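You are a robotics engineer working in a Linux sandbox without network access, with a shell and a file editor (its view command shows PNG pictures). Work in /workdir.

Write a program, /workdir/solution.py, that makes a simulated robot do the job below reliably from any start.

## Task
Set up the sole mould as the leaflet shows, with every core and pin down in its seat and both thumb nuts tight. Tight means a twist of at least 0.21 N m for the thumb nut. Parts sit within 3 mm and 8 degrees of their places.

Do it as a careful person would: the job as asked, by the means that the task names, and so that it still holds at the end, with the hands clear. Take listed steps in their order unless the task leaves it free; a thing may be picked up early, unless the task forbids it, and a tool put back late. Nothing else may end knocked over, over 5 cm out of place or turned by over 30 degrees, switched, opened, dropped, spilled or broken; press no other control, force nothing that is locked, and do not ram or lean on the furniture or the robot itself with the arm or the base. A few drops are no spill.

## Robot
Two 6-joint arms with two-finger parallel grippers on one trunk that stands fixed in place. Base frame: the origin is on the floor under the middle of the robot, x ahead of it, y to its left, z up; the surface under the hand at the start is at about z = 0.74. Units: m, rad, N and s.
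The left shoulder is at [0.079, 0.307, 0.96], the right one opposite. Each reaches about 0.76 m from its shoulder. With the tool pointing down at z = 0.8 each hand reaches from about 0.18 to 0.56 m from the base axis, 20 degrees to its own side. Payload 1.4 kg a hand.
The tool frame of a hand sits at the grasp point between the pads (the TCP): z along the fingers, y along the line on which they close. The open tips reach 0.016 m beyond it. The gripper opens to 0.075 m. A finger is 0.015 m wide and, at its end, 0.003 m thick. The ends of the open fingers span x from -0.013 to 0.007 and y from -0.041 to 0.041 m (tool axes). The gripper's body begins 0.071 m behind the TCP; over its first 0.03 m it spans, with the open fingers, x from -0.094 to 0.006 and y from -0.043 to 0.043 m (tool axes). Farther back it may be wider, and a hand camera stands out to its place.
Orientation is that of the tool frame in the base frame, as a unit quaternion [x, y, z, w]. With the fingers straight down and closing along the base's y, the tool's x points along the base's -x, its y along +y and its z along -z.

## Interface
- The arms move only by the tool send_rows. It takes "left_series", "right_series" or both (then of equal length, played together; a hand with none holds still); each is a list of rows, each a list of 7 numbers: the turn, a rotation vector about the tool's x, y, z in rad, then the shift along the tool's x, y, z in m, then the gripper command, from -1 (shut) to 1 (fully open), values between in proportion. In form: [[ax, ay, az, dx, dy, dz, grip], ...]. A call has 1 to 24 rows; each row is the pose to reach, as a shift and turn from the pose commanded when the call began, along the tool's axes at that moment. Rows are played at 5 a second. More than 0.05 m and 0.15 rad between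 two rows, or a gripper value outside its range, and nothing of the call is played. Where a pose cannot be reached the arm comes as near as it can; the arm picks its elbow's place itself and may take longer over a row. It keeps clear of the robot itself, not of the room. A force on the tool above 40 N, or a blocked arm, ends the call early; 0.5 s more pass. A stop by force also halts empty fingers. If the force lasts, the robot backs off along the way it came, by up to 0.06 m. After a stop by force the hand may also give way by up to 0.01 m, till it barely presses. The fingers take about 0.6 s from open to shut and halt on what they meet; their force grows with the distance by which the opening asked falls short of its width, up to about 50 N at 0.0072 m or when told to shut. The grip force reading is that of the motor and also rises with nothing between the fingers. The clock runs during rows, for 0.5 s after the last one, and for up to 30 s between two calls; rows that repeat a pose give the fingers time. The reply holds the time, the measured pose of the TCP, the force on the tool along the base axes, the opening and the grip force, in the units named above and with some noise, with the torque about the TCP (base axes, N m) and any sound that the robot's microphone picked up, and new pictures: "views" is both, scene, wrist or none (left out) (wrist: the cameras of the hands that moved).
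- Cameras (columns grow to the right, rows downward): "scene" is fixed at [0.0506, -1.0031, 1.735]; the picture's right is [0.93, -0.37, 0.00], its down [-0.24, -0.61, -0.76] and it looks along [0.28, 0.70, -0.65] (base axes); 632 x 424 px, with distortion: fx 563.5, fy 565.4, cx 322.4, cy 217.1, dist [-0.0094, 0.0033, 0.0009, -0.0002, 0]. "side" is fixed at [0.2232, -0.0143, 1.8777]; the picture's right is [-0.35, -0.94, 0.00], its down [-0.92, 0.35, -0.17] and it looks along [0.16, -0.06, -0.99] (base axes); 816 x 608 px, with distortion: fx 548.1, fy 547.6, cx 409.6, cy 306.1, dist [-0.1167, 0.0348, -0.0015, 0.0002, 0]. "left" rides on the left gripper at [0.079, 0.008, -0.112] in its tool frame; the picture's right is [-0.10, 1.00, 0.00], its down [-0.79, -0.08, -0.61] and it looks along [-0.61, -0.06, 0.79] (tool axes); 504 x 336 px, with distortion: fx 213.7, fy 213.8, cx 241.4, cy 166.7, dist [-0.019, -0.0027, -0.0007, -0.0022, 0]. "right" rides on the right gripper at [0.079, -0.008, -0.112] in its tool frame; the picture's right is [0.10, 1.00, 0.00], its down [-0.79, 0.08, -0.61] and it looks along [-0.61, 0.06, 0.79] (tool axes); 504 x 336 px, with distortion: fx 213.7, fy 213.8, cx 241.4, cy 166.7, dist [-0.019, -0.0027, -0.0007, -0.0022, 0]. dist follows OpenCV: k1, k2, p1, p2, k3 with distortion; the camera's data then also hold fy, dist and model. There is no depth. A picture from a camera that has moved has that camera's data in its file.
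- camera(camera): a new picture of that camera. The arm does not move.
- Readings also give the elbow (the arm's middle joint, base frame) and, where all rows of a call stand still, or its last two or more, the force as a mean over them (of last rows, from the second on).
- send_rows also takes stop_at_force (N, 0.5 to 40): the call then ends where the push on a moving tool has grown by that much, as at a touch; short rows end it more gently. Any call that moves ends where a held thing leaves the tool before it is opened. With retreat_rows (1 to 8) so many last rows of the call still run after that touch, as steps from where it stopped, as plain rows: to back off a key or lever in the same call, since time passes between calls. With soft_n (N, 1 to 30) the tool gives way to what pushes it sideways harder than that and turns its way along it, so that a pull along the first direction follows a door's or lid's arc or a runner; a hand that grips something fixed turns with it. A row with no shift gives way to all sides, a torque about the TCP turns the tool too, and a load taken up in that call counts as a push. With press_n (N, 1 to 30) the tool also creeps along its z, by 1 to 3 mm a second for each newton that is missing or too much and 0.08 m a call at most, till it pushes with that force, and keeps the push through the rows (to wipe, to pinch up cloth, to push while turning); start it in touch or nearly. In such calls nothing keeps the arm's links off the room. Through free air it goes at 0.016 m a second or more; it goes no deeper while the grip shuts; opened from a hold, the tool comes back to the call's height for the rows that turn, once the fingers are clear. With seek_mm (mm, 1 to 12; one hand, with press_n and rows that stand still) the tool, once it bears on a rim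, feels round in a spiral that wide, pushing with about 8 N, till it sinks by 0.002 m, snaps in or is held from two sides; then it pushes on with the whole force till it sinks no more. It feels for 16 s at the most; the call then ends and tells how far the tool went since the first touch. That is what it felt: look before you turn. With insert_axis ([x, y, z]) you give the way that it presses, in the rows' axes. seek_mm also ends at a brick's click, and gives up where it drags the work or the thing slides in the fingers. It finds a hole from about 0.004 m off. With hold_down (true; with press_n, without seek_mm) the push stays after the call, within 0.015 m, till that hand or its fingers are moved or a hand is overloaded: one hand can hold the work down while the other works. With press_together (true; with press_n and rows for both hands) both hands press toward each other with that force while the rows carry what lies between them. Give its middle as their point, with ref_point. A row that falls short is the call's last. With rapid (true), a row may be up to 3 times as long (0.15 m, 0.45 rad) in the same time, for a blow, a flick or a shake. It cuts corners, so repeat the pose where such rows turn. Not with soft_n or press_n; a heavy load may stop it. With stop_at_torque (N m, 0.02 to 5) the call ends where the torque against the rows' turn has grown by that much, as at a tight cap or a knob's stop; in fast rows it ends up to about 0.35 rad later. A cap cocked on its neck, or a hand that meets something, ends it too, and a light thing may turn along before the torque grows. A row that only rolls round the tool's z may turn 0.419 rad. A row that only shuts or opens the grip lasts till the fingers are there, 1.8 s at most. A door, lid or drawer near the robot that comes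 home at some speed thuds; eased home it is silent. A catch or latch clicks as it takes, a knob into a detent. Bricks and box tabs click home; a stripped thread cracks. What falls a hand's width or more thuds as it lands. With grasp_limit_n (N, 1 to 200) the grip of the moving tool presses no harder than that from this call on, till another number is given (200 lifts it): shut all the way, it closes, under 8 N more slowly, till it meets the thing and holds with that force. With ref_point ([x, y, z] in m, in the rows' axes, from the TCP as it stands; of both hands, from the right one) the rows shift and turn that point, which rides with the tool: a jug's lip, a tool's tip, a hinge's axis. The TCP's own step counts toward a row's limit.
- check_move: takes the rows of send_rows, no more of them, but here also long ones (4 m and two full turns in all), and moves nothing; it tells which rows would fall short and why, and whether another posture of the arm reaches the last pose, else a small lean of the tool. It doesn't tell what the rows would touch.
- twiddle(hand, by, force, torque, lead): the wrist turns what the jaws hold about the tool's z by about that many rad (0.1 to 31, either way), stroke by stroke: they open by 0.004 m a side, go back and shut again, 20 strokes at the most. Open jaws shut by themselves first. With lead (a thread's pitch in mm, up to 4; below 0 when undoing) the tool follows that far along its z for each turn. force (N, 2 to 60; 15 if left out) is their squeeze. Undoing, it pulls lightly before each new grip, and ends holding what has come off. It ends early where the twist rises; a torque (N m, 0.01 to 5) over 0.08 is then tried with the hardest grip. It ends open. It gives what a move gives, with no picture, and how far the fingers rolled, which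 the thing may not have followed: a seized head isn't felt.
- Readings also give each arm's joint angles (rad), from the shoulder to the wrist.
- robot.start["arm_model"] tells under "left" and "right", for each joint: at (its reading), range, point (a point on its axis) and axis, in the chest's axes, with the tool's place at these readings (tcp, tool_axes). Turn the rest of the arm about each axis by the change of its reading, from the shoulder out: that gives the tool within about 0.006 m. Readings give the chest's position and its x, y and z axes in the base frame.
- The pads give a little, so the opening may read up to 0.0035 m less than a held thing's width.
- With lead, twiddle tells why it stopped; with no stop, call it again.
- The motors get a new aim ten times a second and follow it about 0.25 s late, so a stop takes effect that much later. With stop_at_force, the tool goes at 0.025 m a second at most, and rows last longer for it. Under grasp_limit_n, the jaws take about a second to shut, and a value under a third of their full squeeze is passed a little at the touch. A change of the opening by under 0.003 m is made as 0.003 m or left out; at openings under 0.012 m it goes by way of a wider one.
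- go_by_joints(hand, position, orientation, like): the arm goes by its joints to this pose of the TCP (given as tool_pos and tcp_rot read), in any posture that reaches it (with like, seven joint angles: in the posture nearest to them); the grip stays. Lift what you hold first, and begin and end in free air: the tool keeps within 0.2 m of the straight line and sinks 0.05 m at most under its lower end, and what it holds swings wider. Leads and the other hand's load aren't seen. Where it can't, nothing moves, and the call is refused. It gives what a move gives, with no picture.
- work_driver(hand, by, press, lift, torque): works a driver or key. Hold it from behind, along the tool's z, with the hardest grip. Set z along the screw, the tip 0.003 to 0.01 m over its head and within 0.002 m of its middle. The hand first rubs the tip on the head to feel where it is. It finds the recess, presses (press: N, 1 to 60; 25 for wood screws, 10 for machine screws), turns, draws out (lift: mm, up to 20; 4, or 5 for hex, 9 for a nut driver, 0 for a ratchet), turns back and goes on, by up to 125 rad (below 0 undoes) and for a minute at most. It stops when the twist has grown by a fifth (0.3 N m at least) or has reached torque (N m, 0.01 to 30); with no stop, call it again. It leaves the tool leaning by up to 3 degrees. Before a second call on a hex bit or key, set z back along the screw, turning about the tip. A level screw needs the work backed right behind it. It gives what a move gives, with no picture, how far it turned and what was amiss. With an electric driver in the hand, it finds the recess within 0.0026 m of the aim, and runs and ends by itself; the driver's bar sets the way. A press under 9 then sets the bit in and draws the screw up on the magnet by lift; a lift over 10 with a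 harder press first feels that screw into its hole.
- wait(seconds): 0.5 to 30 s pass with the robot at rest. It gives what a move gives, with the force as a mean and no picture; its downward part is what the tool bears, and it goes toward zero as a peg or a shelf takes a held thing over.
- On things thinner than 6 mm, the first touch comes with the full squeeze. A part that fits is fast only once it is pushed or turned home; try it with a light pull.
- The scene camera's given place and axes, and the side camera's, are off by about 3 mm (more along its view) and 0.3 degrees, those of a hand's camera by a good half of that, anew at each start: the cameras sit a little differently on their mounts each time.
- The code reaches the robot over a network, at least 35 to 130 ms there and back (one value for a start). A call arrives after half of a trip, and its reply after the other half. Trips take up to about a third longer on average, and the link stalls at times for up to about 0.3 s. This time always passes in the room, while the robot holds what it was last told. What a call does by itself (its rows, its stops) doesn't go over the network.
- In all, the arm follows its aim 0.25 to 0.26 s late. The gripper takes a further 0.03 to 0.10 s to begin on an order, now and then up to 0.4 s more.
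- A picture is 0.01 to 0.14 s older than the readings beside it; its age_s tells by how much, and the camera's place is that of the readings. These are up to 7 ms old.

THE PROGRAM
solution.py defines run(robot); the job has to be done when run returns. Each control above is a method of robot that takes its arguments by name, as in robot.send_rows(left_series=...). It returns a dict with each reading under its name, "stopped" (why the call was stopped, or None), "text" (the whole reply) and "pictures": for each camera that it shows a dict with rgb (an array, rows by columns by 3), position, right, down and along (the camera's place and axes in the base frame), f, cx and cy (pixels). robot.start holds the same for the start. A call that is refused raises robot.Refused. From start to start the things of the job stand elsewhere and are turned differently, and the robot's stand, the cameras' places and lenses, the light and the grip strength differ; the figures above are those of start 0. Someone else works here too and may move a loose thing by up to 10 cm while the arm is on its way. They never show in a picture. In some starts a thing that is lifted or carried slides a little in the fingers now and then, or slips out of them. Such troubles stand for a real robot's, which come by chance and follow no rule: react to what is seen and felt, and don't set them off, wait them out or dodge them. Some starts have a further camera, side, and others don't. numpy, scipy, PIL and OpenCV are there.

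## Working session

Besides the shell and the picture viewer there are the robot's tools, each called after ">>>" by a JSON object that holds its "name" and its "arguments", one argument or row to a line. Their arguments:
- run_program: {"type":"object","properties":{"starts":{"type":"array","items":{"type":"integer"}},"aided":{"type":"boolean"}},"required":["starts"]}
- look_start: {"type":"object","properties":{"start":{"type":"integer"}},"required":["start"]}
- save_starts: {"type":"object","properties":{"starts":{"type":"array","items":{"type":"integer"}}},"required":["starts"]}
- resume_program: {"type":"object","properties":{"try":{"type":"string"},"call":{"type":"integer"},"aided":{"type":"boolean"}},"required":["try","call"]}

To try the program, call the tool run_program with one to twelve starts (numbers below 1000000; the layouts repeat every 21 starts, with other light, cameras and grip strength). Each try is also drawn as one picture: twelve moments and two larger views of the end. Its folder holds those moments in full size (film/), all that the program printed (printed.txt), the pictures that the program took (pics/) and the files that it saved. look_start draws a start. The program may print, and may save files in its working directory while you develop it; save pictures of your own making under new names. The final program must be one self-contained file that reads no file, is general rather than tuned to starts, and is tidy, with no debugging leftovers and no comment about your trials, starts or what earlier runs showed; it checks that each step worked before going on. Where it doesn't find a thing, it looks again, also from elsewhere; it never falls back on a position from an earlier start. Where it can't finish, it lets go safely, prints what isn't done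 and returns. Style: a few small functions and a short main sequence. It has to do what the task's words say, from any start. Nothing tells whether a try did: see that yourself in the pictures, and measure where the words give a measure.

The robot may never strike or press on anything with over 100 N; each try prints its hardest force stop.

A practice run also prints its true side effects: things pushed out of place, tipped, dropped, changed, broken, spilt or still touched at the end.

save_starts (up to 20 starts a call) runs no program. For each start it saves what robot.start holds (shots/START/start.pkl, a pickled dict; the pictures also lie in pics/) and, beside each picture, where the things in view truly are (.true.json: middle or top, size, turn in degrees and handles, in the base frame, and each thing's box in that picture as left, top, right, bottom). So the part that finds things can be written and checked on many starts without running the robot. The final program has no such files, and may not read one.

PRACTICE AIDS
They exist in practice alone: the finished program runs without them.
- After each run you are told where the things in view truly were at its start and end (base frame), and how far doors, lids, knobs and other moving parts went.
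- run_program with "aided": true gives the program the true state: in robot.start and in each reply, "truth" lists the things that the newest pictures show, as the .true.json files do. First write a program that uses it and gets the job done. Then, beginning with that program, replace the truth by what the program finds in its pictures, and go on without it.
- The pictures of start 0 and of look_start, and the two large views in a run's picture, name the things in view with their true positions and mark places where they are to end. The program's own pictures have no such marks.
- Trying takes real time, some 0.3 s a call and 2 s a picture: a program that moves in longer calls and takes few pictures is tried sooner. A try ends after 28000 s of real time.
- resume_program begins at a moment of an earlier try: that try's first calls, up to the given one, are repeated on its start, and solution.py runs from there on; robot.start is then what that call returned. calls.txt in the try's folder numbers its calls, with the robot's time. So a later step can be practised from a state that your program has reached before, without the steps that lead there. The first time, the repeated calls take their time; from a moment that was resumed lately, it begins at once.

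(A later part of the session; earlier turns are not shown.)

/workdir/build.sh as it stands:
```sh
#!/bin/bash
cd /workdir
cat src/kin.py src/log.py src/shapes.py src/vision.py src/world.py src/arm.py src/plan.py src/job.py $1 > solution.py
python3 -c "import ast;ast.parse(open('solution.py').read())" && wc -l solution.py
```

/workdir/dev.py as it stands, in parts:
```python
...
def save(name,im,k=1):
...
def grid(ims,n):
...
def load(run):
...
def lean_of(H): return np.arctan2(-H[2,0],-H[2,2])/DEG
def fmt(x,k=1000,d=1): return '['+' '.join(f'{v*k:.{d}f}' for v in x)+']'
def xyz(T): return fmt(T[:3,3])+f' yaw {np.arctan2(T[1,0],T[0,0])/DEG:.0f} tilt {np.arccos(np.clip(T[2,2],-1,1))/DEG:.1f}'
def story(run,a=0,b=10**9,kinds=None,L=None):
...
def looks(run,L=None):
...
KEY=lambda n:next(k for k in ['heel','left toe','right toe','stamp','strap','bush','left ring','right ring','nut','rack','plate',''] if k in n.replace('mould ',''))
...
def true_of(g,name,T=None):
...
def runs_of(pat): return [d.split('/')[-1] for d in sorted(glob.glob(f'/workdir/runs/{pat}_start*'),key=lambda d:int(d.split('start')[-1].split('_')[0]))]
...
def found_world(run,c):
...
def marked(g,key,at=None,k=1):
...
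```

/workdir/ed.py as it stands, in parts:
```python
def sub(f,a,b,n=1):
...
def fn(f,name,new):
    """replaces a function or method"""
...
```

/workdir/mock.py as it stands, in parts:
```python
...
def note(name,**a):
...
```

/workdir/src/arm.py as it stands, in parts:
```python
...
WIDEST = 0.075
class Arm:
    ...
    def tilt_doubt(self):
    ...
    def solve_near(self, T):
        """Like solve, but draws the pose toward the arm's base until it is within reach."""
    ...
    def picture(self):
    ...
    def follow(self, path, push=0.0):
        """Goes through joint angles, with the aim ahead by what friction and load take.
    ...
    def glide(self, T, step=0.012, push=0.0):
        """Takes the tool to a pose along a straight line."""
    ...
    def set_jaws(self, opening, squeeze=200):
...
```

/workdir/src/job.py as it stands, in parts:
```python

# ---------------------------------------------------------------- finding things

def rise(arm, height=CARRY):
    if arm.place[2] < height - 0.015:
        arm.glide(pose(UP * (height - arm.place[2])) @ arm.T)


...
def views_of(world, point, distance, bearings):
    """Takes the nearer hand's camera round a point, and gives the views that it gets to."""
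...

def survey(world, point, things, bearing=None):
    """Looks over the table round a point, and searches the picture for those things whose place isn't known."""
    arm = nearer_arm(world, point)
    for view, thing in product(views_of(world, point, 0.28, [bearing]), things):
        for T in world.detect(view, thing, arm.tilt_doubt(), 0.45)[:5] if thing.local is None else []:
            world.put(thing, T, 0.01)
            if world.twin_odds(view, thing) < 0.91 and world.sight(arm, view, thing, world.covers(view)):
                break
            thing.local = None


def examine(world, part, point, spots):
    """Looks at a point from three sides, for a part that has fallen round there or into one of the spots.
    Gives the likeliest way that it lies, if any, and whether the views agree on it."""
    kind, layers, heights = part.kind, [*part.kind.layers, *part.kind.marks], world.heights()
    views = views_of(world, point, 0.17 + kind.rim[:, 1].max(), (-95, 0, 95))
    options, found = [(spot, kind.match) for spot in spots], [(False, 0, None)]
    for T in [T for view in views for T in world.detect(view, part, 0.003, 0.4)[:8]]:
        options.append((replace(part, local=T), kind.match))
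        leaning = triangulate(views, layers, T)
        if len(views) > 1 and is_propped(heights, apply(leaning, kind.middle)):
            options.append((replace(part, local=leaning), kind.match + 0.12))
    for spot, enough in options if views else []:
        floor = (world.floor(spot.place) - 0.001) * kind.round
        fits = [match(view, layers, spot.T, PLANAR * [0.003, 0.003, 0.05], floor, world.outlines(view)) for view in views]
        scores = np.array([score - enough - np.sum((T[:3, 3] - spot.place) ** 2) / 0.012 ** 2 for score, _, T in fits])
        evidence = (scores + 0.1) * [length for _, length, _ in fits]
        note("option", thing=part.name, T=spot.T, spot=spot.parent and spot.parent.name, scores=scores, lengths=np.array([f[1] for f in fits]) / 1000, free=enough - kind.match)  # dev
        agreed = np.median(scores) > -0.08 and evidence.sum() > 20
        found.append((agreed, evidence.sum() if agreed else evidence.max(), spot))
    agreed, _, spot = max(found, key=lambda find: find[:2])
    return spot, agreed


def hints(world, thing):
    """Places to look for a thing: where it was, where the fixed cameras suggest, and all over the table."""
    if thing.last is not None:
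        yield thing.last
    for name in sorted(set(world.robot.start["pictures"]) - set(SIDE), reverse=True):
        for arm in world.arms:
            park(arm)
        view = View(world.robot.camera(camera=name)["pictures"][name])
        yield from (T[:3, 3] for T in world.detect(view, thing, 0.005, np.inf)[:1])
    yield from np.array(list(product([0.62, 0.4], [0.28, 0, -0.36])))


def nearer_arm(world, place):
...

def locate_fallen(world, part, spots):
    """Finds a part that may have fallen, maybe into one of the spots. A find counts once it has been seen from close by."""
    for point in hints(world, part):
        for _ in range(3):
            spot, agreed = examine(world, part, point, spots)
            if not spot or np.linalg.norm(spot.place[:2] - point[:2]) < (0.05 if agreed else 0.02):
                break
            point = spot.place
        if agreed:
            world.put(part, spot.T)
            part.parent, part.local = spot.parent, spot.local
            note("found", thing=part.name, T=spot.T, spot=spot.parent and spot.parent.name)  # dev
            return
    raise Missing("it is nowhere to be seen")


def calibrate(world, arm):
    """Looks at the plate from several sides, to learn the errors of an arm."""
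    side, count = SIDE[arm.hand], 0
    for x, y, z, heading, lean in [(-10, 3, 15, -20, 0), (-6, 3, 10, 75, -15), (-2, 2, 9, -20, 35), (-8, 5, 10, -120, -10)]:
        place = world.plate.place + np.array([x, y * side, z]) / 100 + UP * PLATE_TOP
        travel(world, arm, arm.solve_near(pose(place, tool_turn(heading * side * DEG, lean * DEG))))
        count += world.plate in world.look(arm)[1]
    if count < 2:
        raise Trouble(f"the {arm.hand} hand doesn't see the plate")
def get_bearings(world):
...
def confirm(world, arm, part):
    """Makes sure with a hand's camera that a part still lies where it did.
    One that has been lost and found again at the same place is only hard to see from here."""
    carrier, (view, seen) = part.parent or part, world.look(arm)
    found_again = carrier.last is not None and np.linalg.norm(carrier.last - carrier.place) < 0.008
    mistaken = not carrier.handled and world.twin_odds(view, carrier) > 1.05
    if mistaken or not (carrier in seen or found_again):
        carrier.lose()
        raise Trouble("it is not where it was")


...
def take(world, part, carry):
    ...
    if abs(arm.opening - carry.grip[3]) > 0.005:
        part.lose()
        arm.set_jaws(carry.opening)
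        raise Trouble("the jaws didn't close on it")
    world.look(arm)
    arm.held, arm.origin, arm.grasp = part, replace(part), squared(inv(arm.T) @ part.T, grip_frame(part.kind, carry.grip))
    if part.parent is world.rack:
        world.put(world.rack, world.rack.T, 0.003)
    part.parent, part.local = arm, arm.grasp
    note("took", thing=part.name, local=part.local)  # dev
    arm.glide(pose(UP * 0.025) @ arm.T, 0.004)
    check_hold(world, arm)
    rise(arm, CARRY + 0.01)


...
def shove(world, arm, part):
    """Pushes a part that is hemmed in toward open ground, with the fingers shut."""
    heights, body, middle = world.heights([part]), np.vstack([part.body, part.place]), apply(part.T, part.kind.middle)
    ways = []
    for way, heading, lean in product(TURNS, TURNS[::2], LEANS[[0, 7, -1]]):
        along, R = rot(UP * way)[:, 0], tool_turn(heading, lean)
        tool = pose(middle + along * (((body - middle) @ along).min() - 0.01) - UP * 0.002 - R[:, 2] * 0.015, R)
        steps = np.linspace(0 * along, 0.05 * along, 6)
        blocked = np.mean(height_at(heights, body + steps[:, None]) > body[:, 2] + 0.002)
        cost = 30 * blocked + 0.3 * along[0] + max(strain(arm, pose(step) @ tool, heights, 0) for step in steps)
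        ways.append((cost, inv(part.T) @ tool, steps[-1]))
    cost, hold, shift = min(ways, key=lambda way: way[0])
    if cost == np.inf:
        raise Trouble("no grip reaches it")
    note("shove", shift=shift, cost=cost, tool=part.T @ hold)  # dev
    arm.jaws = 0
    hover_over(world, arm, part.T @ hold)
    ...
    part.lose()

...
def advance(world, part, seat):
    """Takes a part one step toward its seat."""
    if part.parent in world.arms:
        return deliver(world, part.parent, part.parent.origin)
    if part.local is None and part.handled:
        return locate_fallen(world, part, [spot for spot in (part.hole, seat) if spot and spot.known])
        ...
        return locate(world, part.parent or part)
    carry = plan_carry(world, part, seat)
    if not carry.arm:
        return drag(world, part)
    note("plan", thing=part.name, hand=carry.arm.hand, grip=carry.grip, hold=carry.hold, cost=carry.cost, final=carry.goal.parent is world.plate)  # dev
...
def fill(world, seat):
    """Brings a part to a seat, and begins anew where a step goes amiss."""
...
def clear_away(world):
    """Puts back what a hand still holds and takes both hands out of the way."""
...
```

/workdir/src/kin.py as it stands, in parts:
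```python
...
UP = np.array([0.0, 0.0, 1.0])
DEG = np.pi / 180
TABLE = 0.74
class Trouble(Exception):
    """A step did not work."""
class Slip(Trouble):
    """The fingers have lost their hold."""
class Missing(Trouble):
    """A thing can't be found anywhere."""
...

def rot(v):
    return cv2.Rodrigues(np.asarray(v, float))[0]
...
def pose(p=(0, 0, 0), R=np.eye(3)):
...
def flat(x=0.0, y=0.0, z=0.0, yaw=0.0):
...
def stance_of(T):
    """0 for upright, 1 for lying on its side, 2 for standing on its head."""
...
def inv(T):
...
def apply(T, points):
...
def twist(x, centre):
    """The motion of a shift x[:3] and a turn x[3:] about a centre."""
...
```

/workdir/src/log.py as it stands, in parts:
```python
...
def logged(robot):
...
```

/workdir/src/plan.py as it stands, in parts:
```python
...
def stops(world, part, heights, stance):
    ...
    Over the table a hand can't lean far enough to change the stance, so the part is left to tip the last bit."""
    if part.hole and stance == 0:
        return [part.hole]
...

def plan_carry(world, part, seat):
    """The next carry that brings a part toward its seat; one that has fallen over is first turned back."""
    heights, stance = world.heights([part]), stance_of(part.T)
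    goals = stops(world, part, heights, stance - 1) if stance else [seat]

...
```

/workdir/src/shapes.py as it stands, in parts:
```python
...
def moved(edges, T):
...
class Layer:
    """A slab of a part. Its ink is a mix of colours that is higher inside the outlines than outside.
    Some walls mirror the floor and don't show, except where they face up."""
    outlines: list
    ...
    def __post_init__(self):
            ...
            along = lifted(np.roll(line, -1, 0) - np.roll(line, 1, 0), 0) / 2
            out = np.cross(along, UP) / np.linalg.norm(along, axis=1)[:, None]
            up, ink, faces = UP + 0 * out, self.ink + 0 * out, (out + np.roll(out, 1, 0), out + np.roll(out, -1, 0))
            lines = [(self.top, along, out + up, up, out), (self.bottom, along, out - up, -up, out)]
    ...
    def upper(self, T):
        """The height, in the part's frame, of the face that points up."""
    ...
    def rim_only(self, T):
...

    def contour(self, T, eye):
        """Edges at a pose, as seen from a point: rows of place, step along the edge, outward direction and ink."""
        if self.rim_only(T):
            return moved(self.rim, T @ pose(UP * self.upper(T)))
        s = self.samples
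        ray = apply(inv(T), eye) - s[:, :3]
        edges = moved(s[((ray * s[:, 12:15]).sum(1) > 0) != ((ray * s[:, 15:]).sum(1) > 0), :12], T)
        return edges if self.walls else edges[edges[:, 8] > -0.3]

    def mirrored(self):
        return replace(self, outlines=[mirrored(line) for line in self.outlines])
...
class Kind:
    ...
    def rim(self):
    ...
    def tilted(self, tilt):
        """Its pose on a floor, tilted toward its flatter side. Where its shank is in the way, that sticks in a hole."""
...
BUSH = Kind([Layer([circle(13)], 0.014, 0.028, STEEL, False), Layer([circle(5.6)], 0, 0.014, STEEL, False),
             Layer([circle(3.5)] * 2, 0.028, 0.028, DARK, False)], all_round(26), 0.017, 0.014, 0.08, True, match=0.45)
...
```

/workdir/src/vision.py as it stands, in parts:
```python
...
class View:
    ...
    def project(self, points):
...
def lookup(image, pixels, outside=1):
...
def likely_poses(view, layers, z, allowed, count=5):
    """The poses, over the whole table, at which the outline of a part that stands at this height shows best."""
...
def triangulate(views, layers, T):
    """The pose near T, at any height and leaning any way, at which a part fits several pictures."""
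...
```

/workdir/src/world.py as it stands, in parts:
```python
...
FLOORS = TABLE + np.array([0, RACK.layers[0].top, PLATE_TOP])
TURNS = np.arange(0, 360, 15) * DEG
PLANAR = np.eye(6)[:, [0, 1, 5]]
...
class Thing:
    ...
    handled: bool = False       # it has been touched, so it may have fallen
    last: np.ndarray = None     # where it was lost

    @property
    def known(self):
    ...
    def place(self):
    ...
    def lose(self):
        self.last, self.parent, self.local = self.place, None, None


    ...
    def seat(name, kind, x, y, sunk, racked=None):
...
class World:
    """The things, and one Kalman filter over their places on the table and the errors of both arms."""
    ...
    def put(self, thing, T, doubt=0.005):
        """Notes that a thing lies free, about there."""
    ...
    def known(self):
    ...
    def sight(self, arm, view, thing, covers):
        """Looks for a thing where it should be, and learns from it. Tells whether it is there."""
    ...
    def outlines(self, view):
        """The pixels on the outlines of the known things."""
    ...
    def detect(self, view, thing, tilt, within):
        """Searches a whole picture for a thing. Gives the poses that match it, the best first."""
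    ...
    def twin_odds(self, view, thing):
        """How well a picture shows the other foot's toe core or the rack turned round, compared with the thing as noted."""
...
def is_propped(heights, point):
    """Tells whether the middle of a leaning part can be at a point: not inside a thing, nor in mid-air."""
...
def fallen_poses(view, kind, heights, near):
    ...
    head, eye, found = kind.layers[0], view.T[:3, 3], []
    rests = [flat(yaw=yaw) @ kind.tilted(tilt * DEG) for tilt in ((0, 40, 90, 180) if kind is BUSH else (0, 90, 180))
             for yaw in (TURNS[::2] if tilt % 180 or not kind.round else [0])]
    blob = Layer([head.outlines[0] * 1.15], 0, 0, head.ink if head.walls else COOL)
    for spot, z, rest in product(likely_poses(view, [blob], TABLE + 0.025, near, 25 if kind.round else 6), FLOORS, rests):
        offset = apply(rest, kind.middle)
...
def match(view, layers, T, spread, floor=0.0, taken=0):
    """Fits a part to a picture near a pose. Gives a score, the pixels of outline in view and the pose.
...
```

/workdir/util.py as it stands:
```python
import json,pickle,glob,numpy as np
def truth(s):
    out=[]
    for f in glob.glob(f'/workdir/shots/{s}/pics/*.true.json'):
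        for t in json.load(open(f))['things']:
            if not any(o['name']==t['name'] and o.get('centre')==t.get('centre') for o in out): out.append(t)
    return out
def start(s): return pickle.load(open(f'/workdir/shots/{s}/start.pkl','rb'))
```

```bash
cd /workdir; python3 - <<'E'
from ed import *
fn('shapes','contour','''
    def contour(self, T, eye):
        """Edges at a pose, as seen from a point: rows of place, step along the edge, outward direction and ink."""
        if self.rim_only(T):
            return moved(self.rim, T @ pose(UP * self.upper(T)))
        ray, faces = unit(apply(inv(T), eye) - self.samples[:, None, :3]), self.samples[:, 12:].reshape(-1, 2, 3)
        facing = (ray * faces).sum(2)
        shown = (facing > 0) & (self.walls or (2 * facing[..., None] * faces - ray) @ T[2, :3] > -0.15)
        return moved(self.samples[shown[:, 0] != shown[:, 1], :12], T)
''')
sub('shapes',"""out = np.cross(along, UP) / np.linalg.norm(along, axis=1)[:, None]
            up, ink, faces = UP + 0 * out, self.ink + 0 * out, (out + np.roll(out, 1, 0), out + np.roll(out, -1, 0))""",
"""out = unit(np.cross(along, UP))
            up, ink, faces = UP + 0 * out, self.ink + 0 * out, [unit(out + np.roll(out, k, 0)) for k in (1, -1)]""")
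sub('shapes',"Some walls mirror the floor and don't show, except where they face up.","Shiny walls don't show where they mirror the floor.")
sub('kin',"def rot(v):","""def unit(v):
    return v / np.linalg.norm(v, axis=-1, keepdims=True)


def rot(v):""")
# trail
sub('world',"    last: np.ndarray = None     # where it was lost\n","    trail: tuple = ()           # where it has been lost since it was last picked up, the latest place first\n")
sub('world',"""        self.last, self.parent, self.local = self.place, None, None
""","""        self.trail, self.parent, self.local = (self.place, *self.trail), None, None

    def losses_at(self, place):
        return sum(np.linalg.norm(place - lost) < 0.01 for lost in self.trail)
""")
sub('world',"""    rests = [flat(yaw=yaw) @ kind.tilted(tilt * DEG) for tilt in ((0, 40, 90, 180) if kind is BUSH else (0, 90, 180))
             for yaw in (TURNS[::2] if tilt % 180 or not kind.round else [0])]
""","""    rests = [(z, flat(yaw=yaw) @ kind.tilted(tilt * DEG)) for z in FLOORS
             for tilt in ((0, 40, 90, 180) if kind is BUSH and z > TABLE else (0, 90, 180))
             for yaw in (TURNS[::2] if tilt % 180 or not kind.round else [0])]
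""")
sub('world',"for spot, z, rest in product(likely_poses(view, [blob], TABLE + 0.025, near, 25 if kind.round else 6), FLOORS, rests):",
"for spot, (z, rest) in product(likely_poses(view, [blob], TABLE + 0.025, near, 25 if kind.round else 6), rests):")
sub('job',"""    if thing.last is not None:
        yield thing.last
""","""    yield from thing.trail[:1] + thing.trail[1:][-2:]
""")
sub('job',"""    found_again = carrier.last is not None and np.linalg.norm(carrier.last - carrier.place) < 0.008
""","")
sub('job',"(carrier in seen or found_again)","(carrier in seen or carrier.losses_at(carrier.place))")
sub('job',"""    part.parent, part.local = arm, arm.grasp
""","""    part.trail, part.parent, part.local = (part.place,), arm, arm.grasp
""")
fn('job','examine','''
def examine(world, part, point, spots):
    """Looks at a point from three sides, for a part that has fallen round there or into one of the spots.
    Gives the likeliest way that it lies, if any, and the evidence for it: none unless the views agree."""
    kind, layers, heights = part.kind, [*part.kind.layers, *part.kind.marks], world.heights()
    views = views_of(world, point, 0.17 + kind.rim[:, 1].max(), (-95, 0, 95))
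    options, found = [(spot, kind.match) for spot in spots], [(0, 0, None)]
    for T in [T for view in views for T in world.detect(view, part, 0.003, 0.4)[:8]]:
        options.append((replace(part, local=T), kind.match))
        leaning = triangulate(views, layers, T)
        if len(views) > 1 and is_propped(heights, apply(leaning, kind.middle)):
            options.append((replace(part, local=leaning), kind.match + 0.12))
    for spot, enough in options if views else []:
        floor = (world.floor(spot.place) - 0.001) * kind.round
        fits = [match(view, layers, spot.T, PLANAR * [0.003, 0.003, 0.05], floor, world.outlines(view)) for view in views]
        scores = np.array([score - enough - np.sum((T[:3, 3] - spot.place) ** 2) / 0.012 ** 2 for score, _, T in fits])
        evidence = (scores + 0.1) * [length for _, length, _ in fits] / max(part.losses_at(spot.place), 1)
        note("option", thing=part.name, T=spot.T, spot=spot.parent and spot.parent.name, scores=scores, lengths=np.array([f[1] for f in fits]) / 1000, free=enough - kind.match)  # dev
        agreed = np.median(scores) > -0.08 and evidence.sum() > FAINT
        found.append((evidence.sum() * agreed, evidence.max(), spot))
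    evidence, _, spot = max(found, key=lambda find: max(find[:2]))
    return spot, evidence
''')
fn('job','locate_fallen','''
def locate_fallen(world, part, spots):
    """Finds a part that may have fallen, maybe into one of the spots. A glimpse of it is followed up from close by.
    A faint find, or one far from where the part was, counts only if no better one turns up."""
    best, most = None, 0
    for point in hints(world, part):
        for _ in range(3):
            spot, evidence = examine(world, part, point, spots)
            if not spot:
                break
            off, point = np.linalg.norm(spot.place[:2] - point[:2]), spot.place
            evidence /= max(1, min(np.linalg.norm(point - lost) for lost in part.trail[-2:]) / 0.25)
            if evidence > most or (evidence and np.linalg.norm(point - best.place) < 0.04):
                best, most = spot, max(evidence, most)
            if off < (0.05 if evidence else 0.02):
                break
        if most > 1.7 * FAINT:
            break
    if not best:
        raise Missing("it is nowhere to be seen")
    world.put(part, best.T)
    part.parent, part.local = best.parent, best.local
    note("found", thing=part.name, T=best.T, spot=best.parent and best.parent.name, most=most)  # dev
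''')
sub('job',"""# ---------------------------------------------------------------- finding things

""","""# ---------------------------------------------------------------- finding things

FAINT = 20  # the least evidence for a fallen part, in pixels of outline


""")
sub('job',"""    if cost == np.inf:
        raise Trouble("no grip reaches it")""","""    if cost == np.inf:
        part.lose()
        raise Trouble("no grip reaches it")""")
E
grep -n "\.last\b" src/*.py exp/*.py mock.py
```

```text
exp/exam.py:7:    part=next(t for t in w.parts if t.name==e['name']);part.handled=True;part.last=np.zeros(3);return w,part
```

```bash
cd /workdir; python3 - <<'E'
from ed import *
sub('job',"key=lambda find: max(find[:2]))","key=lambda find: find[:2])")
sub('job',"for lost in part.trail[-2:])","for lost in part.trail)")
E
sed -i 's/part.last=np.zeros(3);//' exp/exam.py
python3 - <<'E'
exec(open('/workdir/dev.py').read())
for run in ('021_start64','021_start57','021_start50'):
    L=load(run);LK=looks('',L);prev=None;print(run)
    for c,g in LK.items():
        if 'pin rack' not in g['things'] or 'plate' not in g['things']: continue
        o,d=true_of(g,'pin rack')
        if o is None: continue
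        cur=np.r_[np.array(o['centre'][:2])*1000,o['yaw'],d[:2]*1000]
        if prev is None or np.abs(cur-prev).max()>4: print(' ',c,g['held'] and KEY(g['held']),fmt(cur,1,0),'pin rack' in g['seen'],end=';');prev=cur
    print()
E
```

```text
021_start64
  34 None [464 -434 -111 0 -0] True;  384 None [469 -436 -111 3 -1] True;  600 None [485 -444 -111 14 -8] False;  666 strap [489 -445 -110 21 -7] False;  668 strap [494 -445 -110 26 -7] False;  710 strap [498 -444 -110 30 -6] False;  714 strap [502 -444 -110 34 -6] False;  773 strap [510 -444 -110 42 -6] False;  786 strap [514 -446 -110 46 -8] False;  807 strap [519 -447 -113 51 -9] False;  813 strap [511 -449 -117 43 -11] False;  826 strap [516 -449 -118 48 -11] False;  830 strap [512 -448 -120 44 -10] False;  841 strap [516 -448 -119 48 -10] False;  1022 strap [521 -447 -119 53 -9] False;  1037 strap [527 -447 -119 59 -9] False;  1135 strap [532 -446 -119 64 -8] False;  1219 None [534 -445 -119 -0 -0] True;
021_start57
  34 None [480 -432 -118 0 1] True;  86 None [479 -439 -114 -0 0] True;  112 stamp [486 -442 -116 1 1] True;  275 None [429 -465 -103 -59 -21] False;  362 strap [438 -467 -102 -50 -23] False;  376 None [447 -471 -104 -41 -27] False;  420 None [447 -471 -104 0 0] True;  507 strap [448 -476 -108 1 1] True;  539 strap [453 -478 -109 1 1] True;  550 strap [460 -480 -113 0 1] True;
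021_start50
  34 None [551 -419 -63 -1 -0] True;  238 None [558 -423 -60 2 -3] True;  415 None [547 -402 -48 -13 19] False;  538 bush [540 -402 -45 -20 19] False;
```

```bash
cd /workdir; python3 - <<'E'
exec(open('/workdir/dev.py').read())
L=load('021_start57');LK=looks('',L)
story('',251,276,'shove found trouble state',L)
cs=[c for c in LK if 247<=c<=277];print(cs)
ims=[marked(LK[c],'strap') for c in cs[:12]]
save('a',grid(ims,3))
L=load('021_start64');story('',591,600,'plan found trouble state miss learn',L)
E
```

```text
251 found thing=right strap pin of the left sole T=[468.6 -455.3 765.7] yaw -163 tilt 90.0 spot=None
251 shove shift=[-50.0 0.0 0.0] cost=-0.258 tool=[474.7 -439.5 777.6] yaw -150 tilt 158.0
252 state r [475.1 -440.4 838.7] q [-365 612 8 670 271 -829] lag [-6 -35 23 -21 20 21] 0.0
254 state r [475.3 -440.7 803.4] q [-360 674 66 550 271 -827] lag [4 28 25 -24 10 21] 0.0
256 state r [474.6 -440.9 778.6] q [-363 718 103 466 271 -828] lag [0 33 15 -16 9 11] 0.0
258 state r [427.9 -438.1 778.1] q [-409 579 346 365 285 -871] lag [-9 -27 18 -8 16 -16] 0.0
259 state r [429.1 -438.6 839.4] q [-401 450 261 576 282 -867] lag [6 -28 -20 27 -7 7] 74.8
260 state r [417.5 -437.2 841.9] q [-505 548 122 902 1 1587] lag [-8 24 -11 16 -19 16] 74.8
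262 state r [409.0 -447.5 842.8] q [-423 696 -128 1000 5 105] lag [8 30 -16 20 -8 -19] 74.8
264 state r [414.9 -455.4 837.7] q [-312 592 53 921 3 -1361] lag [7 -31 18 -14 -19 -14] 74.8
265 found thing=right strap pin of the left sole T=[429.0 -452.4 772.9] yaw -138 tilt 116.0 spot=None
265 shove shift=[-25.0 -43.3 0.0] cost=2.19 tool=[430.7 -419.5 777.4] yaw 90 tilt 179.0
266 state r [434.3 -419.0 843.7] q [-414 590 34 885 -39 1180] lag [-8 12 -7 -15 -20 21] 0.0
268 state r [432.0 -418.5 803.6] q [-411 655 108 759 -37 1183] lag [4 29 20 -14 -10 18] 0.0
270 state r [430.0 -417.8 777.2] q [-414 706 139 683 -40 1186] lag [-1 27 16 -17 -14 9] 0.0
272 state r [408.0 -459.7 779.0] q [-539 694 142 682 -38 1065] lag [-10 -24 13 -9 -15 -20] 0.0
273 state r [408.7 -459.5 838.6] q [-530 590 49 887 -35 1069] lag [5 -36 -10 16 5 8] 74.8
274 state r [400.7 -478.0 838.3] q [-617 577 82 918 -0 1474] lag [-4 -33 18 20 18 22] 74.8
276 state r [395.1 -487.1 843.2] q [-520 718 -169 1019 -0 8] lag [6 28 -10 15 4 -21] 74.8
[247, 249, 251, 253, 255, 257, 261, 263, 265, 267, 269, 271, 275, 277]
591 learn pin rack sur 0 sh 0.95 len 657 [0.4 -0.3 0.1 0.2 0.7 -0.5]
591 learn right ring sur 1 sh 1.00 len 203 [0.3 -0.2 -0.5 -1.1 0.3 -1.0]
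591 found thing=right strap pin of the right sole T=[484.8 -467.1 765.7] yaw 146 tilt 90.0 spot=None
591 plan right strap pin of the right sole right lean -91 head 90 cost 8.6 False
592 state r [496.9 -446.6 839.4] q [-426 744 -207 1000 -22 1798] lag [-9 -30 16 -23 -14 13] 30.0
593 learn pin rack sur 1 sh 0.95 len 768 [0.6 -0.2 0.1 4.5 -0.0 -1.1]
593 learn right strap pin of the right sole sur 0 sh 0.94 len 66 [-0.2 -0.1 -0.0 0.0 -0.0 1.1]
594 state r [497.6 -446.9 806.1] q [-426 796 -149 888 -18 1789] lag [-8 33 19 -23 15 -7] 30.0
595 learn pin rack sur 1 sh 0.89 len 818 [-0.0 -0.2 0.3 2.5 -0.5 -0.4]
595 learn right strap pin of the right sole sur 0 sh 0.89 len 72 [-0.3 -0.0 -0.0 0.0 0.1 1.8]
596 state r [495.6 -446.3 777.7] q [-427 843 -112 810 -20 1791] lag [-7 34 15 -27 2 13] 30.0
597 learn pin rack sur 1 sh 0.85 len 823 [0.1 -0.0 0.3 3.8 0.2 -0.1]
597 miss thing=right strap pin of the right sole share=0.572 length=75.8
597 trouble thing=right strap pin of the right sole text=it is not where it was
598 state r [497.0 -445.3 840.0] q [-419 742 -207 1004 -16 1791] lag [6 -31 -17 23 -2 -1] 74.4
599 state r [488.1 -455.8 842.2] q [-457 827 -354 1100 -2 1377] lag [-11 31 -15 17 20 -19] 74.4
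600 miss thing=pin rack share=0.375 length=837
```

View /workdir/v/a.png

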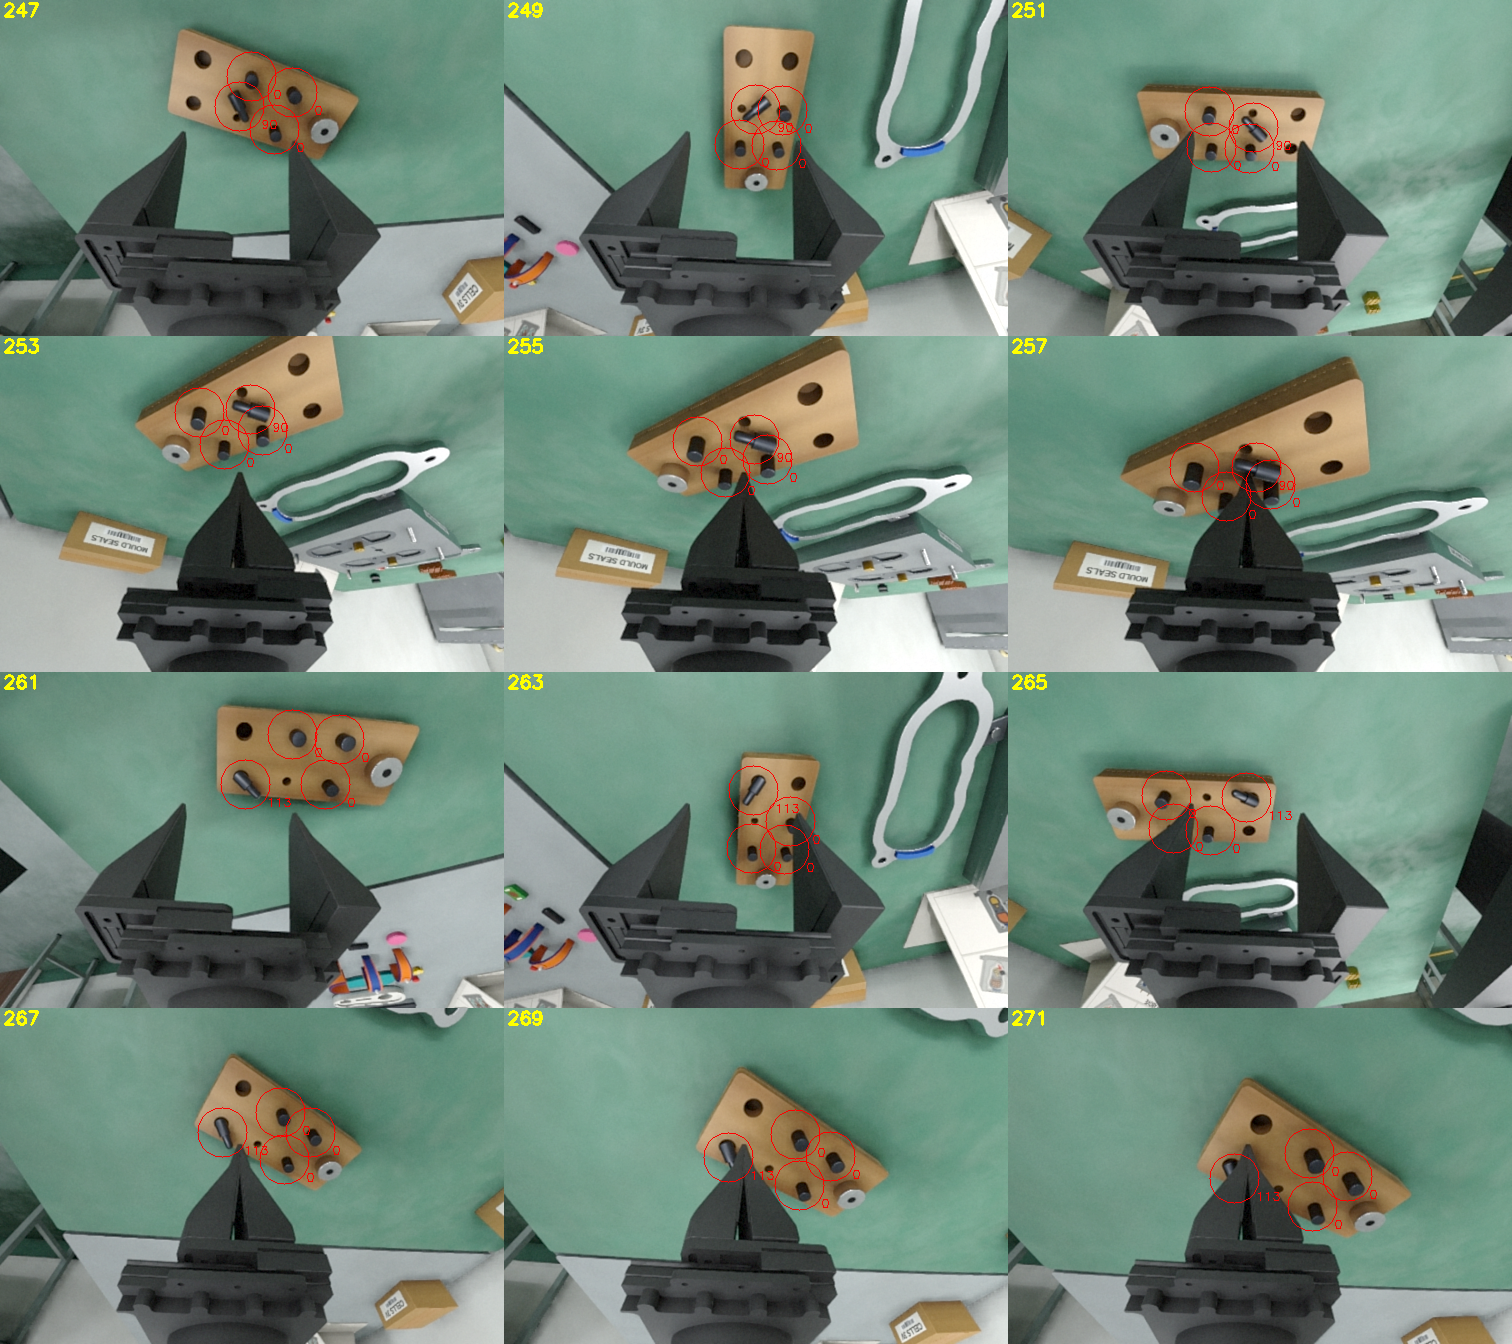

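```bash
cd /workdir; python3 - <<'E'
exec(open('/workdir/dev.py').read())
R=[]
for run in runs_of('019')[:8]+runs_of('021')[:3]:
    L=load(run);LK=looks('',L)
    for n,g,r,c in L:
        if n in('learn','miss') and g['thing']=='pin rack' and c in LK and 'pin rack' in LK[c]['things'] and 'plate' in LK[c]['things']:
            o,d=true_of(LK[c],'pin rack')
            if o: R.append((np.linalg.norm(LK[c]['cam'][:3,3]-LK[c]['things']['pin rack'][:3,3]),g['share'],g['length'],np.linalg.norm(d[:2])))
R=np.array(R)
for lo,hi in((0,0.2),(0.2,0.3),(0.3,0.5)):
    m=(R[:,0]>lo)&(R[:,0]<hi)
    print(lo,hi,'right',(m&(R[:,3]<0.004)).sum(),np.percentile(R[m&(R[:,3]<0.004),1],[0,0.5,2,10,50]),'wrong',np.sort(R[m&(R[:,3]>0.005),1])[::-1][:12])
E
```

```text
0 0.2 right 328 [0.586  0.6834 0.7004 0.7744 0.8805] wrong [0.2224 0.2124 0.2015 0.1984 0.1955 0.18   0.1777 0.1722 0.1615 0.1604 0.1565 0.154 ]
0.2 0.3 right 449 [0.4708 0.5701 0.6434 0.7559 0.8987] wrong [0.2145 0.1841 0.1833 0.1818 0.1784 0.1778 0.1771 0.1746 0.1741 0.1739 0.171  0.1668]
0.3 0.5 right 91 [0.6973 0.7007 0.7072 0.7354 0.8312] wrong [0.2621 0.2304 0.2301 0.2207 0.2189 0.1504 0.1405 0.1331 0.1177 0.1001 0.0885 0.0827]
```

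```bash
cd /workdir; python3 - <<'E'
from ed import *
fn('world','look','''
    def seek(self, arm, view, thing):
        """Searches a whole picture for a thing that stands on the table, and notes its place if it is there."""
        before = thing.local
        for T in self.detect(view, thing, arm.tilt_doubt(), 0.45)[:5]:
            self.put(thing, T, 0.01)
            if self.twin_odds(view, thing) < 0.91 and self.sight(arm, view, thing, self.covers(view)):
                note("sought", thing=thing.name, T=thing.T)  # dev
                return
            thing.local = before

    def look(self, arm):
        """Takes a picture with a hand and learns from it. Gives the view and the things that it confirms.
        The rack slides at a touch, so it is sought at once where it is missed."""
        view, rack = arm.picture(), self.rack
        covers, eye = self.covers(view), view.T[:3, 3]
        near = [thing for thing in self.known()
                if thing.parent is None and covers[thing].any() and np.linalg.norm(thing.place - eye) < 0.5]
        seen = [thing for thing in near if self.sight(arm, view, thing, covers)]
        if rack in near and rack not in seen and not lookup(view.blocked, view.project(rack.place)):
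            self.seek(arm, view, rack)
        note("look", hand=arm.hand, tool=arm.T, cam=view.T, opening=arm.opening, seen=[t.name for t in seen], held=arm.held and arm.held.name, things={t.name: t.T for t in self.known()}, q=arm.q, aim=arm.aim)  # dev
        return view, seen
''')
fn('job','survey','''
def survey(world, point, things, bearing=None):
    """Looks over the table round a point, for those things whose place isn't known."""
    for view, thing in product(views_of(world, point, 0.28, [bearing]), things):
        if thing.local is None:
            world.seek(nearer_arm(world, point), view, thing)
''')
sub('job',"steps = np.linspace(0 * along, 0.05 * along, 6)","steps = np.linspace(0 * along, 0.035 * along, 6)")
sub('job','''    """Takes a part one step toward its seat."""
''','''    """Takes a part one step toward its seat."""
    for arm in world.arms:
        rise(arm)
''')
sub('job',"""    carry = plan_carry(world, part, seat)
    if not carry.arm:
""","""    carry = plan_carry(world, part, seat, stance_of(part.T))
    if not carry.arm and 0.7 < part.T[2, 2] < 0.95:
        carry = plan_carry(world, part, seat, 1)
    if not carry.arm:
""")
sub('plan','''def plan_carry(world, part, seat):
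    """The next carry that brings a part toward its seat; one that has fallen over is first turned back."""
    heights, stance = world.heights([part]), stance_of(part.T)
''','''def plan_carry(world, part, seat, stance):
    """The next carry that brings a part from a stance toward its seat; one that has fallen over is first turned back."""
    heights = world.heights([part])
''')
sub('plan',"if part.hole and stance == 0:","if part.hole and part.hole.known and stance == 0:")
E
python3 - <<'E'
exec(open('/workdir/dev.py').read())
for run,c in (('021_start50',405),('021_start57',251),('021_start57',265),('021_start61',303)):
    w,p,LK=found_world(run,c);seat=w.seats[w.parts.index(p)]
    for st in {stance_of(p.T),1}:
        k=plan_carry(w,p,seat,st);print(run,c,xyz(p.T),st,k.cost,k.arm and (lean_of(k.hold),xyz(k.goal.T)))
E
cat mock.py | head -60
```

```text
021_start50 405 [616.2 -393.2 757.6] yaw 114 tilt 40.0 0 6.981779093890905 (np.float64(58.005214818786534), '[557.0 -52.4 758.0] yaw 135 tilt 0.0')
021_start50 405 [616.2 -393.2 757.6] yaw 114 tilt 40.0 1 5.517971345126977 (np.float64(74.0), '[364.9 -9.9 753.0] yaw -135 tilt 90.0')
021_start57 251 [468.6 -455.3 765.7] yaw -163 tilt 90.0 1 inf None
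021_start57 265 [429.0 -452.4 772.9] yaw -138 tilt 116.0 1 inf None
021_start61 303 [512.5 -427.1 765.7] yaw 38 tilt 90.0 1 inf None
"""Crude stand-in for the robot, to catch exceptions: python3 mock.py START SEED P_TROUBLE"""
import sys,time
sys.path.insert(0,'/workdir')
from util import start,truth
exec(compile(open('/workdir/solution.py').read(),'solution.py','exec'))
cv2.setNumThreads(1)
import os
os.makedirs('/workdir/runs/mock'+sys.argv[1],exist_ok=True);os.chdir('/workdir/runs/mock'+sys.argv[1])
_note=globals().get('note',lambda *a,**k:0)
def note(name,**a):
    _note(name,**a)
    if name in('trouble','found','drag'): print(M.n,name,a.get('thing',''),a.get('text',''),a.get('spot',''),stance_of(a['T']) if 'T' in a else '',flush=True)
class Mock:
    class Refused(Exception): pass
    def __init__(s,st,seed,p):
        s.start=start(st);s.rng=np.random.default_rng(seed);s.p=p;s.n=0;s.t=w=World(s);s.kick=None;s.turns={}
        w.put(w.plate,flat(0.579,-0.05,TABLE,-np.pi/2));tr=truth(st)
        key=lambda n:'heel' if 'heel' in n else 'nut' if 'nut' in n else n.replace('mould ','')
        for t in w.things[1:]:
            if t.parent is None:
                for o in tr:
                    if key(o['name'])==key(t.name): w.put(t,flat(*o['centre'][:2],TABLE,o['yaw']*DEG));tr.remove(o);break
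        s.arm={a.hand:a for a in w.arms}
    def reply(s,stop=None):
        r={'stopped':stop,'text':stop or ''};s.n+=1
        for h,a in s.arm.items():
            q,k=a.q,SIDE[h];T=forward(h,q)
            r.update({h+'_joint angles':[-k*q[0],q[1],0,q[2]+np.pi/2,q[3],k*q[4]+np.pi/2,-k*q[5]],h+'_tool_pos':T[:3,3],h+'_tcp_rot':Rotation.from_matrix(T[:3,:3]).as_quat(),h+'_elbow':joint_frames(h,q)[2,:3,3],h+'_grip_width':a.opening})
        return r
    def go_by_joints(s,hand,position,orientation):
        s.arm[hand].aim=inverse(hand,pose(position,Rotation.from_quat(orientation).as_matrix()));return s.reply()
    def spot(s,p):
        for x in s.t.seats+[x.hole for x in s.t.seats if x.hole]:
            if x.kind is p.kind and np.linalg.norm((x.place-p.place)[:2])<0.004 and p.T[2,2]>0.9: return x
    def bottom(s,p):
        x=s.spot(p)
        return x.place[2] if x else s.t.floor(p.place)+p.kind.tilted(stance_of(p.T)*np.pi/2)[2,3]
    def release(s,a,tumble=False):
        p=a.held;a.held=None;T=p.T
        if tumble:
            xy=T[:2,3]+s.rng.uniform(-.04,.04,2)*(1 if p.kind.round else 0.2);T=flat(*xy,s.t.floor(np.r_[xy,0]),yaw_of(T)+s.rng.uniform(-3,3)*(1 if p.kind.round else .05))@p.kind.tilted(s.rng.choice([0,1,1,2 if p.kind in(BUSH,NUT) else 1])*np.pi/2*p.kind.round)
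            print(s.n,'TRUE fall',p.name,T[:3,3].round(3),stance_of(T))
        elif s.spot(p): T=s.spot(p).T
        else: T=pose(UP*(s.bottom(p)-T[2,3]))@T
        p.parent,p.local=None,T
    def send_rows(s,rapid,grasp_limit_n,**k):
        (h,rows),=k.items();h=h[:-7];a=s.arm[h];T0=forward(h,a.aim);R=np.array(rows)
        assert np.all(np.isfinite(R)) and len(R)<=24 and np.abs(R[:,6]).max()<=1
        d=np.diff(np.vstack([0*R[0],R]),axis=0)
        if np.linalg.norm(d[:,3:6],axis=1).max()>0.15 or max(np.linalg.norm(rotvec(rot(x[:3]).T@rot(y[:3]))) for x,y in zip([0*R[0],*R],R))>0.45 or s.rng.random()<s.p/200: raise s.Refused('refused')
        if s.rng.random()<s.p/30: return s.reply('the arm was blocked')
        a.aim=inverse(h,T0@pose(R[-1,3:6],rot(R[-1,:3])));q0=a.q;z0=a.place[2];want=(R[-1,6]+1)/2*WIDEST
        d=(a.aim-a.rest(a.q))*(not a.held or want<=a.opening)
        a.q=a.q+(s.kick if s.kick is not None else np.sign(d)*np.maximum(np.abs(d)-a.band(a.aim),0));s.kick=None
        if a.held:
            p=a.held
            if p.kind is NUT and s.spot(p) and p.place[2]<0.7925 and abs(a.q[5]-q0[5])>0.03:
                s.turns[p]=s.turns.get(p,0)+a.q[5]-q0[5]
                if s.turns[p]>12: a.q=q0
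            elif p.place[2]<s.bottom(p)<p.place[2]+z0-a.place[2]+0.001: a.q=a.q+(q0-a.q)*min(1,(s.bottom(p)-p.place[2])/max(z0-a.place[2],1e-6))
```

```bash
cd /workdir; cat > exp/e11.py <<'E'

def run(robot):
    global take, tighten
    robot = logged(robot)
    world = World(robot)
    get_bearings(world)
    rng = np.random.default_rng(int(abs(world.plate.place[0]) * 1e9) % 100000)
    real_take, drops = take, [None]
    tighten = lambda world, part: None

    def take(world, part, carry):
        how, drops[0] = drops[0], None
        real_take(world, part, carry)
        arm = carry.arm
        if how == "here":
            arm.glide(twist(np.r_[rng.uniform(-0.008, 0.008, 2), rng.uniform(-0.03, 0.005), rng.uniform(-0.15, 0.15, 3)], arm.place) @ arm.T)
            arm.held = None
            arm.set_jaws(WIDEST)
        if how == "swing":
            goal = pose((carry.goal.place - arm.place) * [1, 1, 0] * rng.uniform(0.2, 0.5)) @ arm.T
            arm.held, arm.jaws = None, WIDEST
            arm.follow([arm.q + (arm.solve_near(goal) - arm.q) * k for k in np.linspace(0.15, 1, 6)])
        if how:
            raise Slip("dropped")

    chosen = {rng.choice([0, 1]), rng.choice([2, 3]), rng.choice([4, 5]), rng.choice([6, 7, 8, 9]), 10, rng.choice([11, 12, 13, 14])}
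    for k in range(15):
        drops[0] = rng.choice(["here", "swing"]) if k in chosen else None
        try:
            fill(world, world.seats[k])
        except Trouble as t:
            print(world.seats[k].name, "FAILED", t)
            clear_away(world)
    clear_away(world)
E
./build.sh; (timeout 500 python3 mock.py 3 1 0.5 2>&1 | tail -25) & (timeout 500 python3 mock.py 5 2 0.5 2>&1 | tail -25); wait
```

```text
1815 solution.py
337 TRUE fall right toe core [0.578 0.281 0.74 ] 0
340 trouble right toe core it slipped out of the fingers  
346 found right toe core  None 0
374 TRUE fall right toe core [0.355 0.008 0.74 ] 0
377 trouble right toe core it slipped out of the fingers  
384 found right toe core  None 0
452 TRUE fall left size stamp [ 0.43  -0.392  0.748] 1
455 trouble left size stamp it slipped out of the fingers  
461 found left size stamp  None 1
475 found left size stamp  None 1
489 found left size stamp  None 1
503 found left size stamp  None 1
517 found left size stamp  None 1
531 found left size stamp  None 1
545 found left size stamp  None 1
555 TRUE moved pin rack
609 TRUE moved pin rack
651 found left size stamp  None 1
661 TRUE fall left size stamp [ 0.418 -0.367  0.74 ] 0
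664 trouble left size stamp it slipped out of the fingers  
670 found left size stamp  None 0
683 trouble left size stamp it slipped out of the fingers  
689 found left size stamp  None 0
733 TRUE fall right strap pin of the left sole [ 0.5   -0.488  0.746] 1
736 trouble right strap pin of the left sole it slipped out of the fingers  
273 TRUE fall left size stamp [ 0.413 -0.456  0.768] 1
276 trouble left size stamp it slipped out of the fingers  
280 TRUE moved right thumb nut
288 found left size stamp  None 1
298 TRUE fall left size stamp [ 0.433 -0.494  0.74 ] 0
301 trouble left size stamp it slipped out of the fingers  
307 found left size stamp  None 0
378 trouble right size stamp it slipped out of the fingers  
384 found right size stamp  pin rack 0
394 TRUE fall right size stamp [ 0.41  -0.434  0.768] 1
397 trouble right size stamp it slipped out of the fingers  
407 TRUE moved left thumb nut
409 found right size stamp  None 1
419 TRUE fall right size stamp [ 0.438 -0.472  0.748] 1
422 trouble right size stamp it slipped out of the fingers  
428 found right size stamp  None 1
428 trouble right size stamp no grip reaches it  
434 found right size stamp  None 1
434 trouble right size stamp no grip reaches it  
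440 found right size stamp  None 1
440 trouble right size stamp no grip reaches it  
446 found right size stamp  None 1
446 trouble right size stamp no grip reaches it  
576 found right size stamp  None 1
576 trouble right size stamp no grip reaches it  
```

```bash
cd /workdir; ./build.sh exp/e11.py; (EVS=2 python3 exp/exam.py "" > exp/e2c.txt; python3 exp/exam.py "" > exp/new2.txt) > /dev/null 2>&1 &
```

```text
1849 solution.py
```

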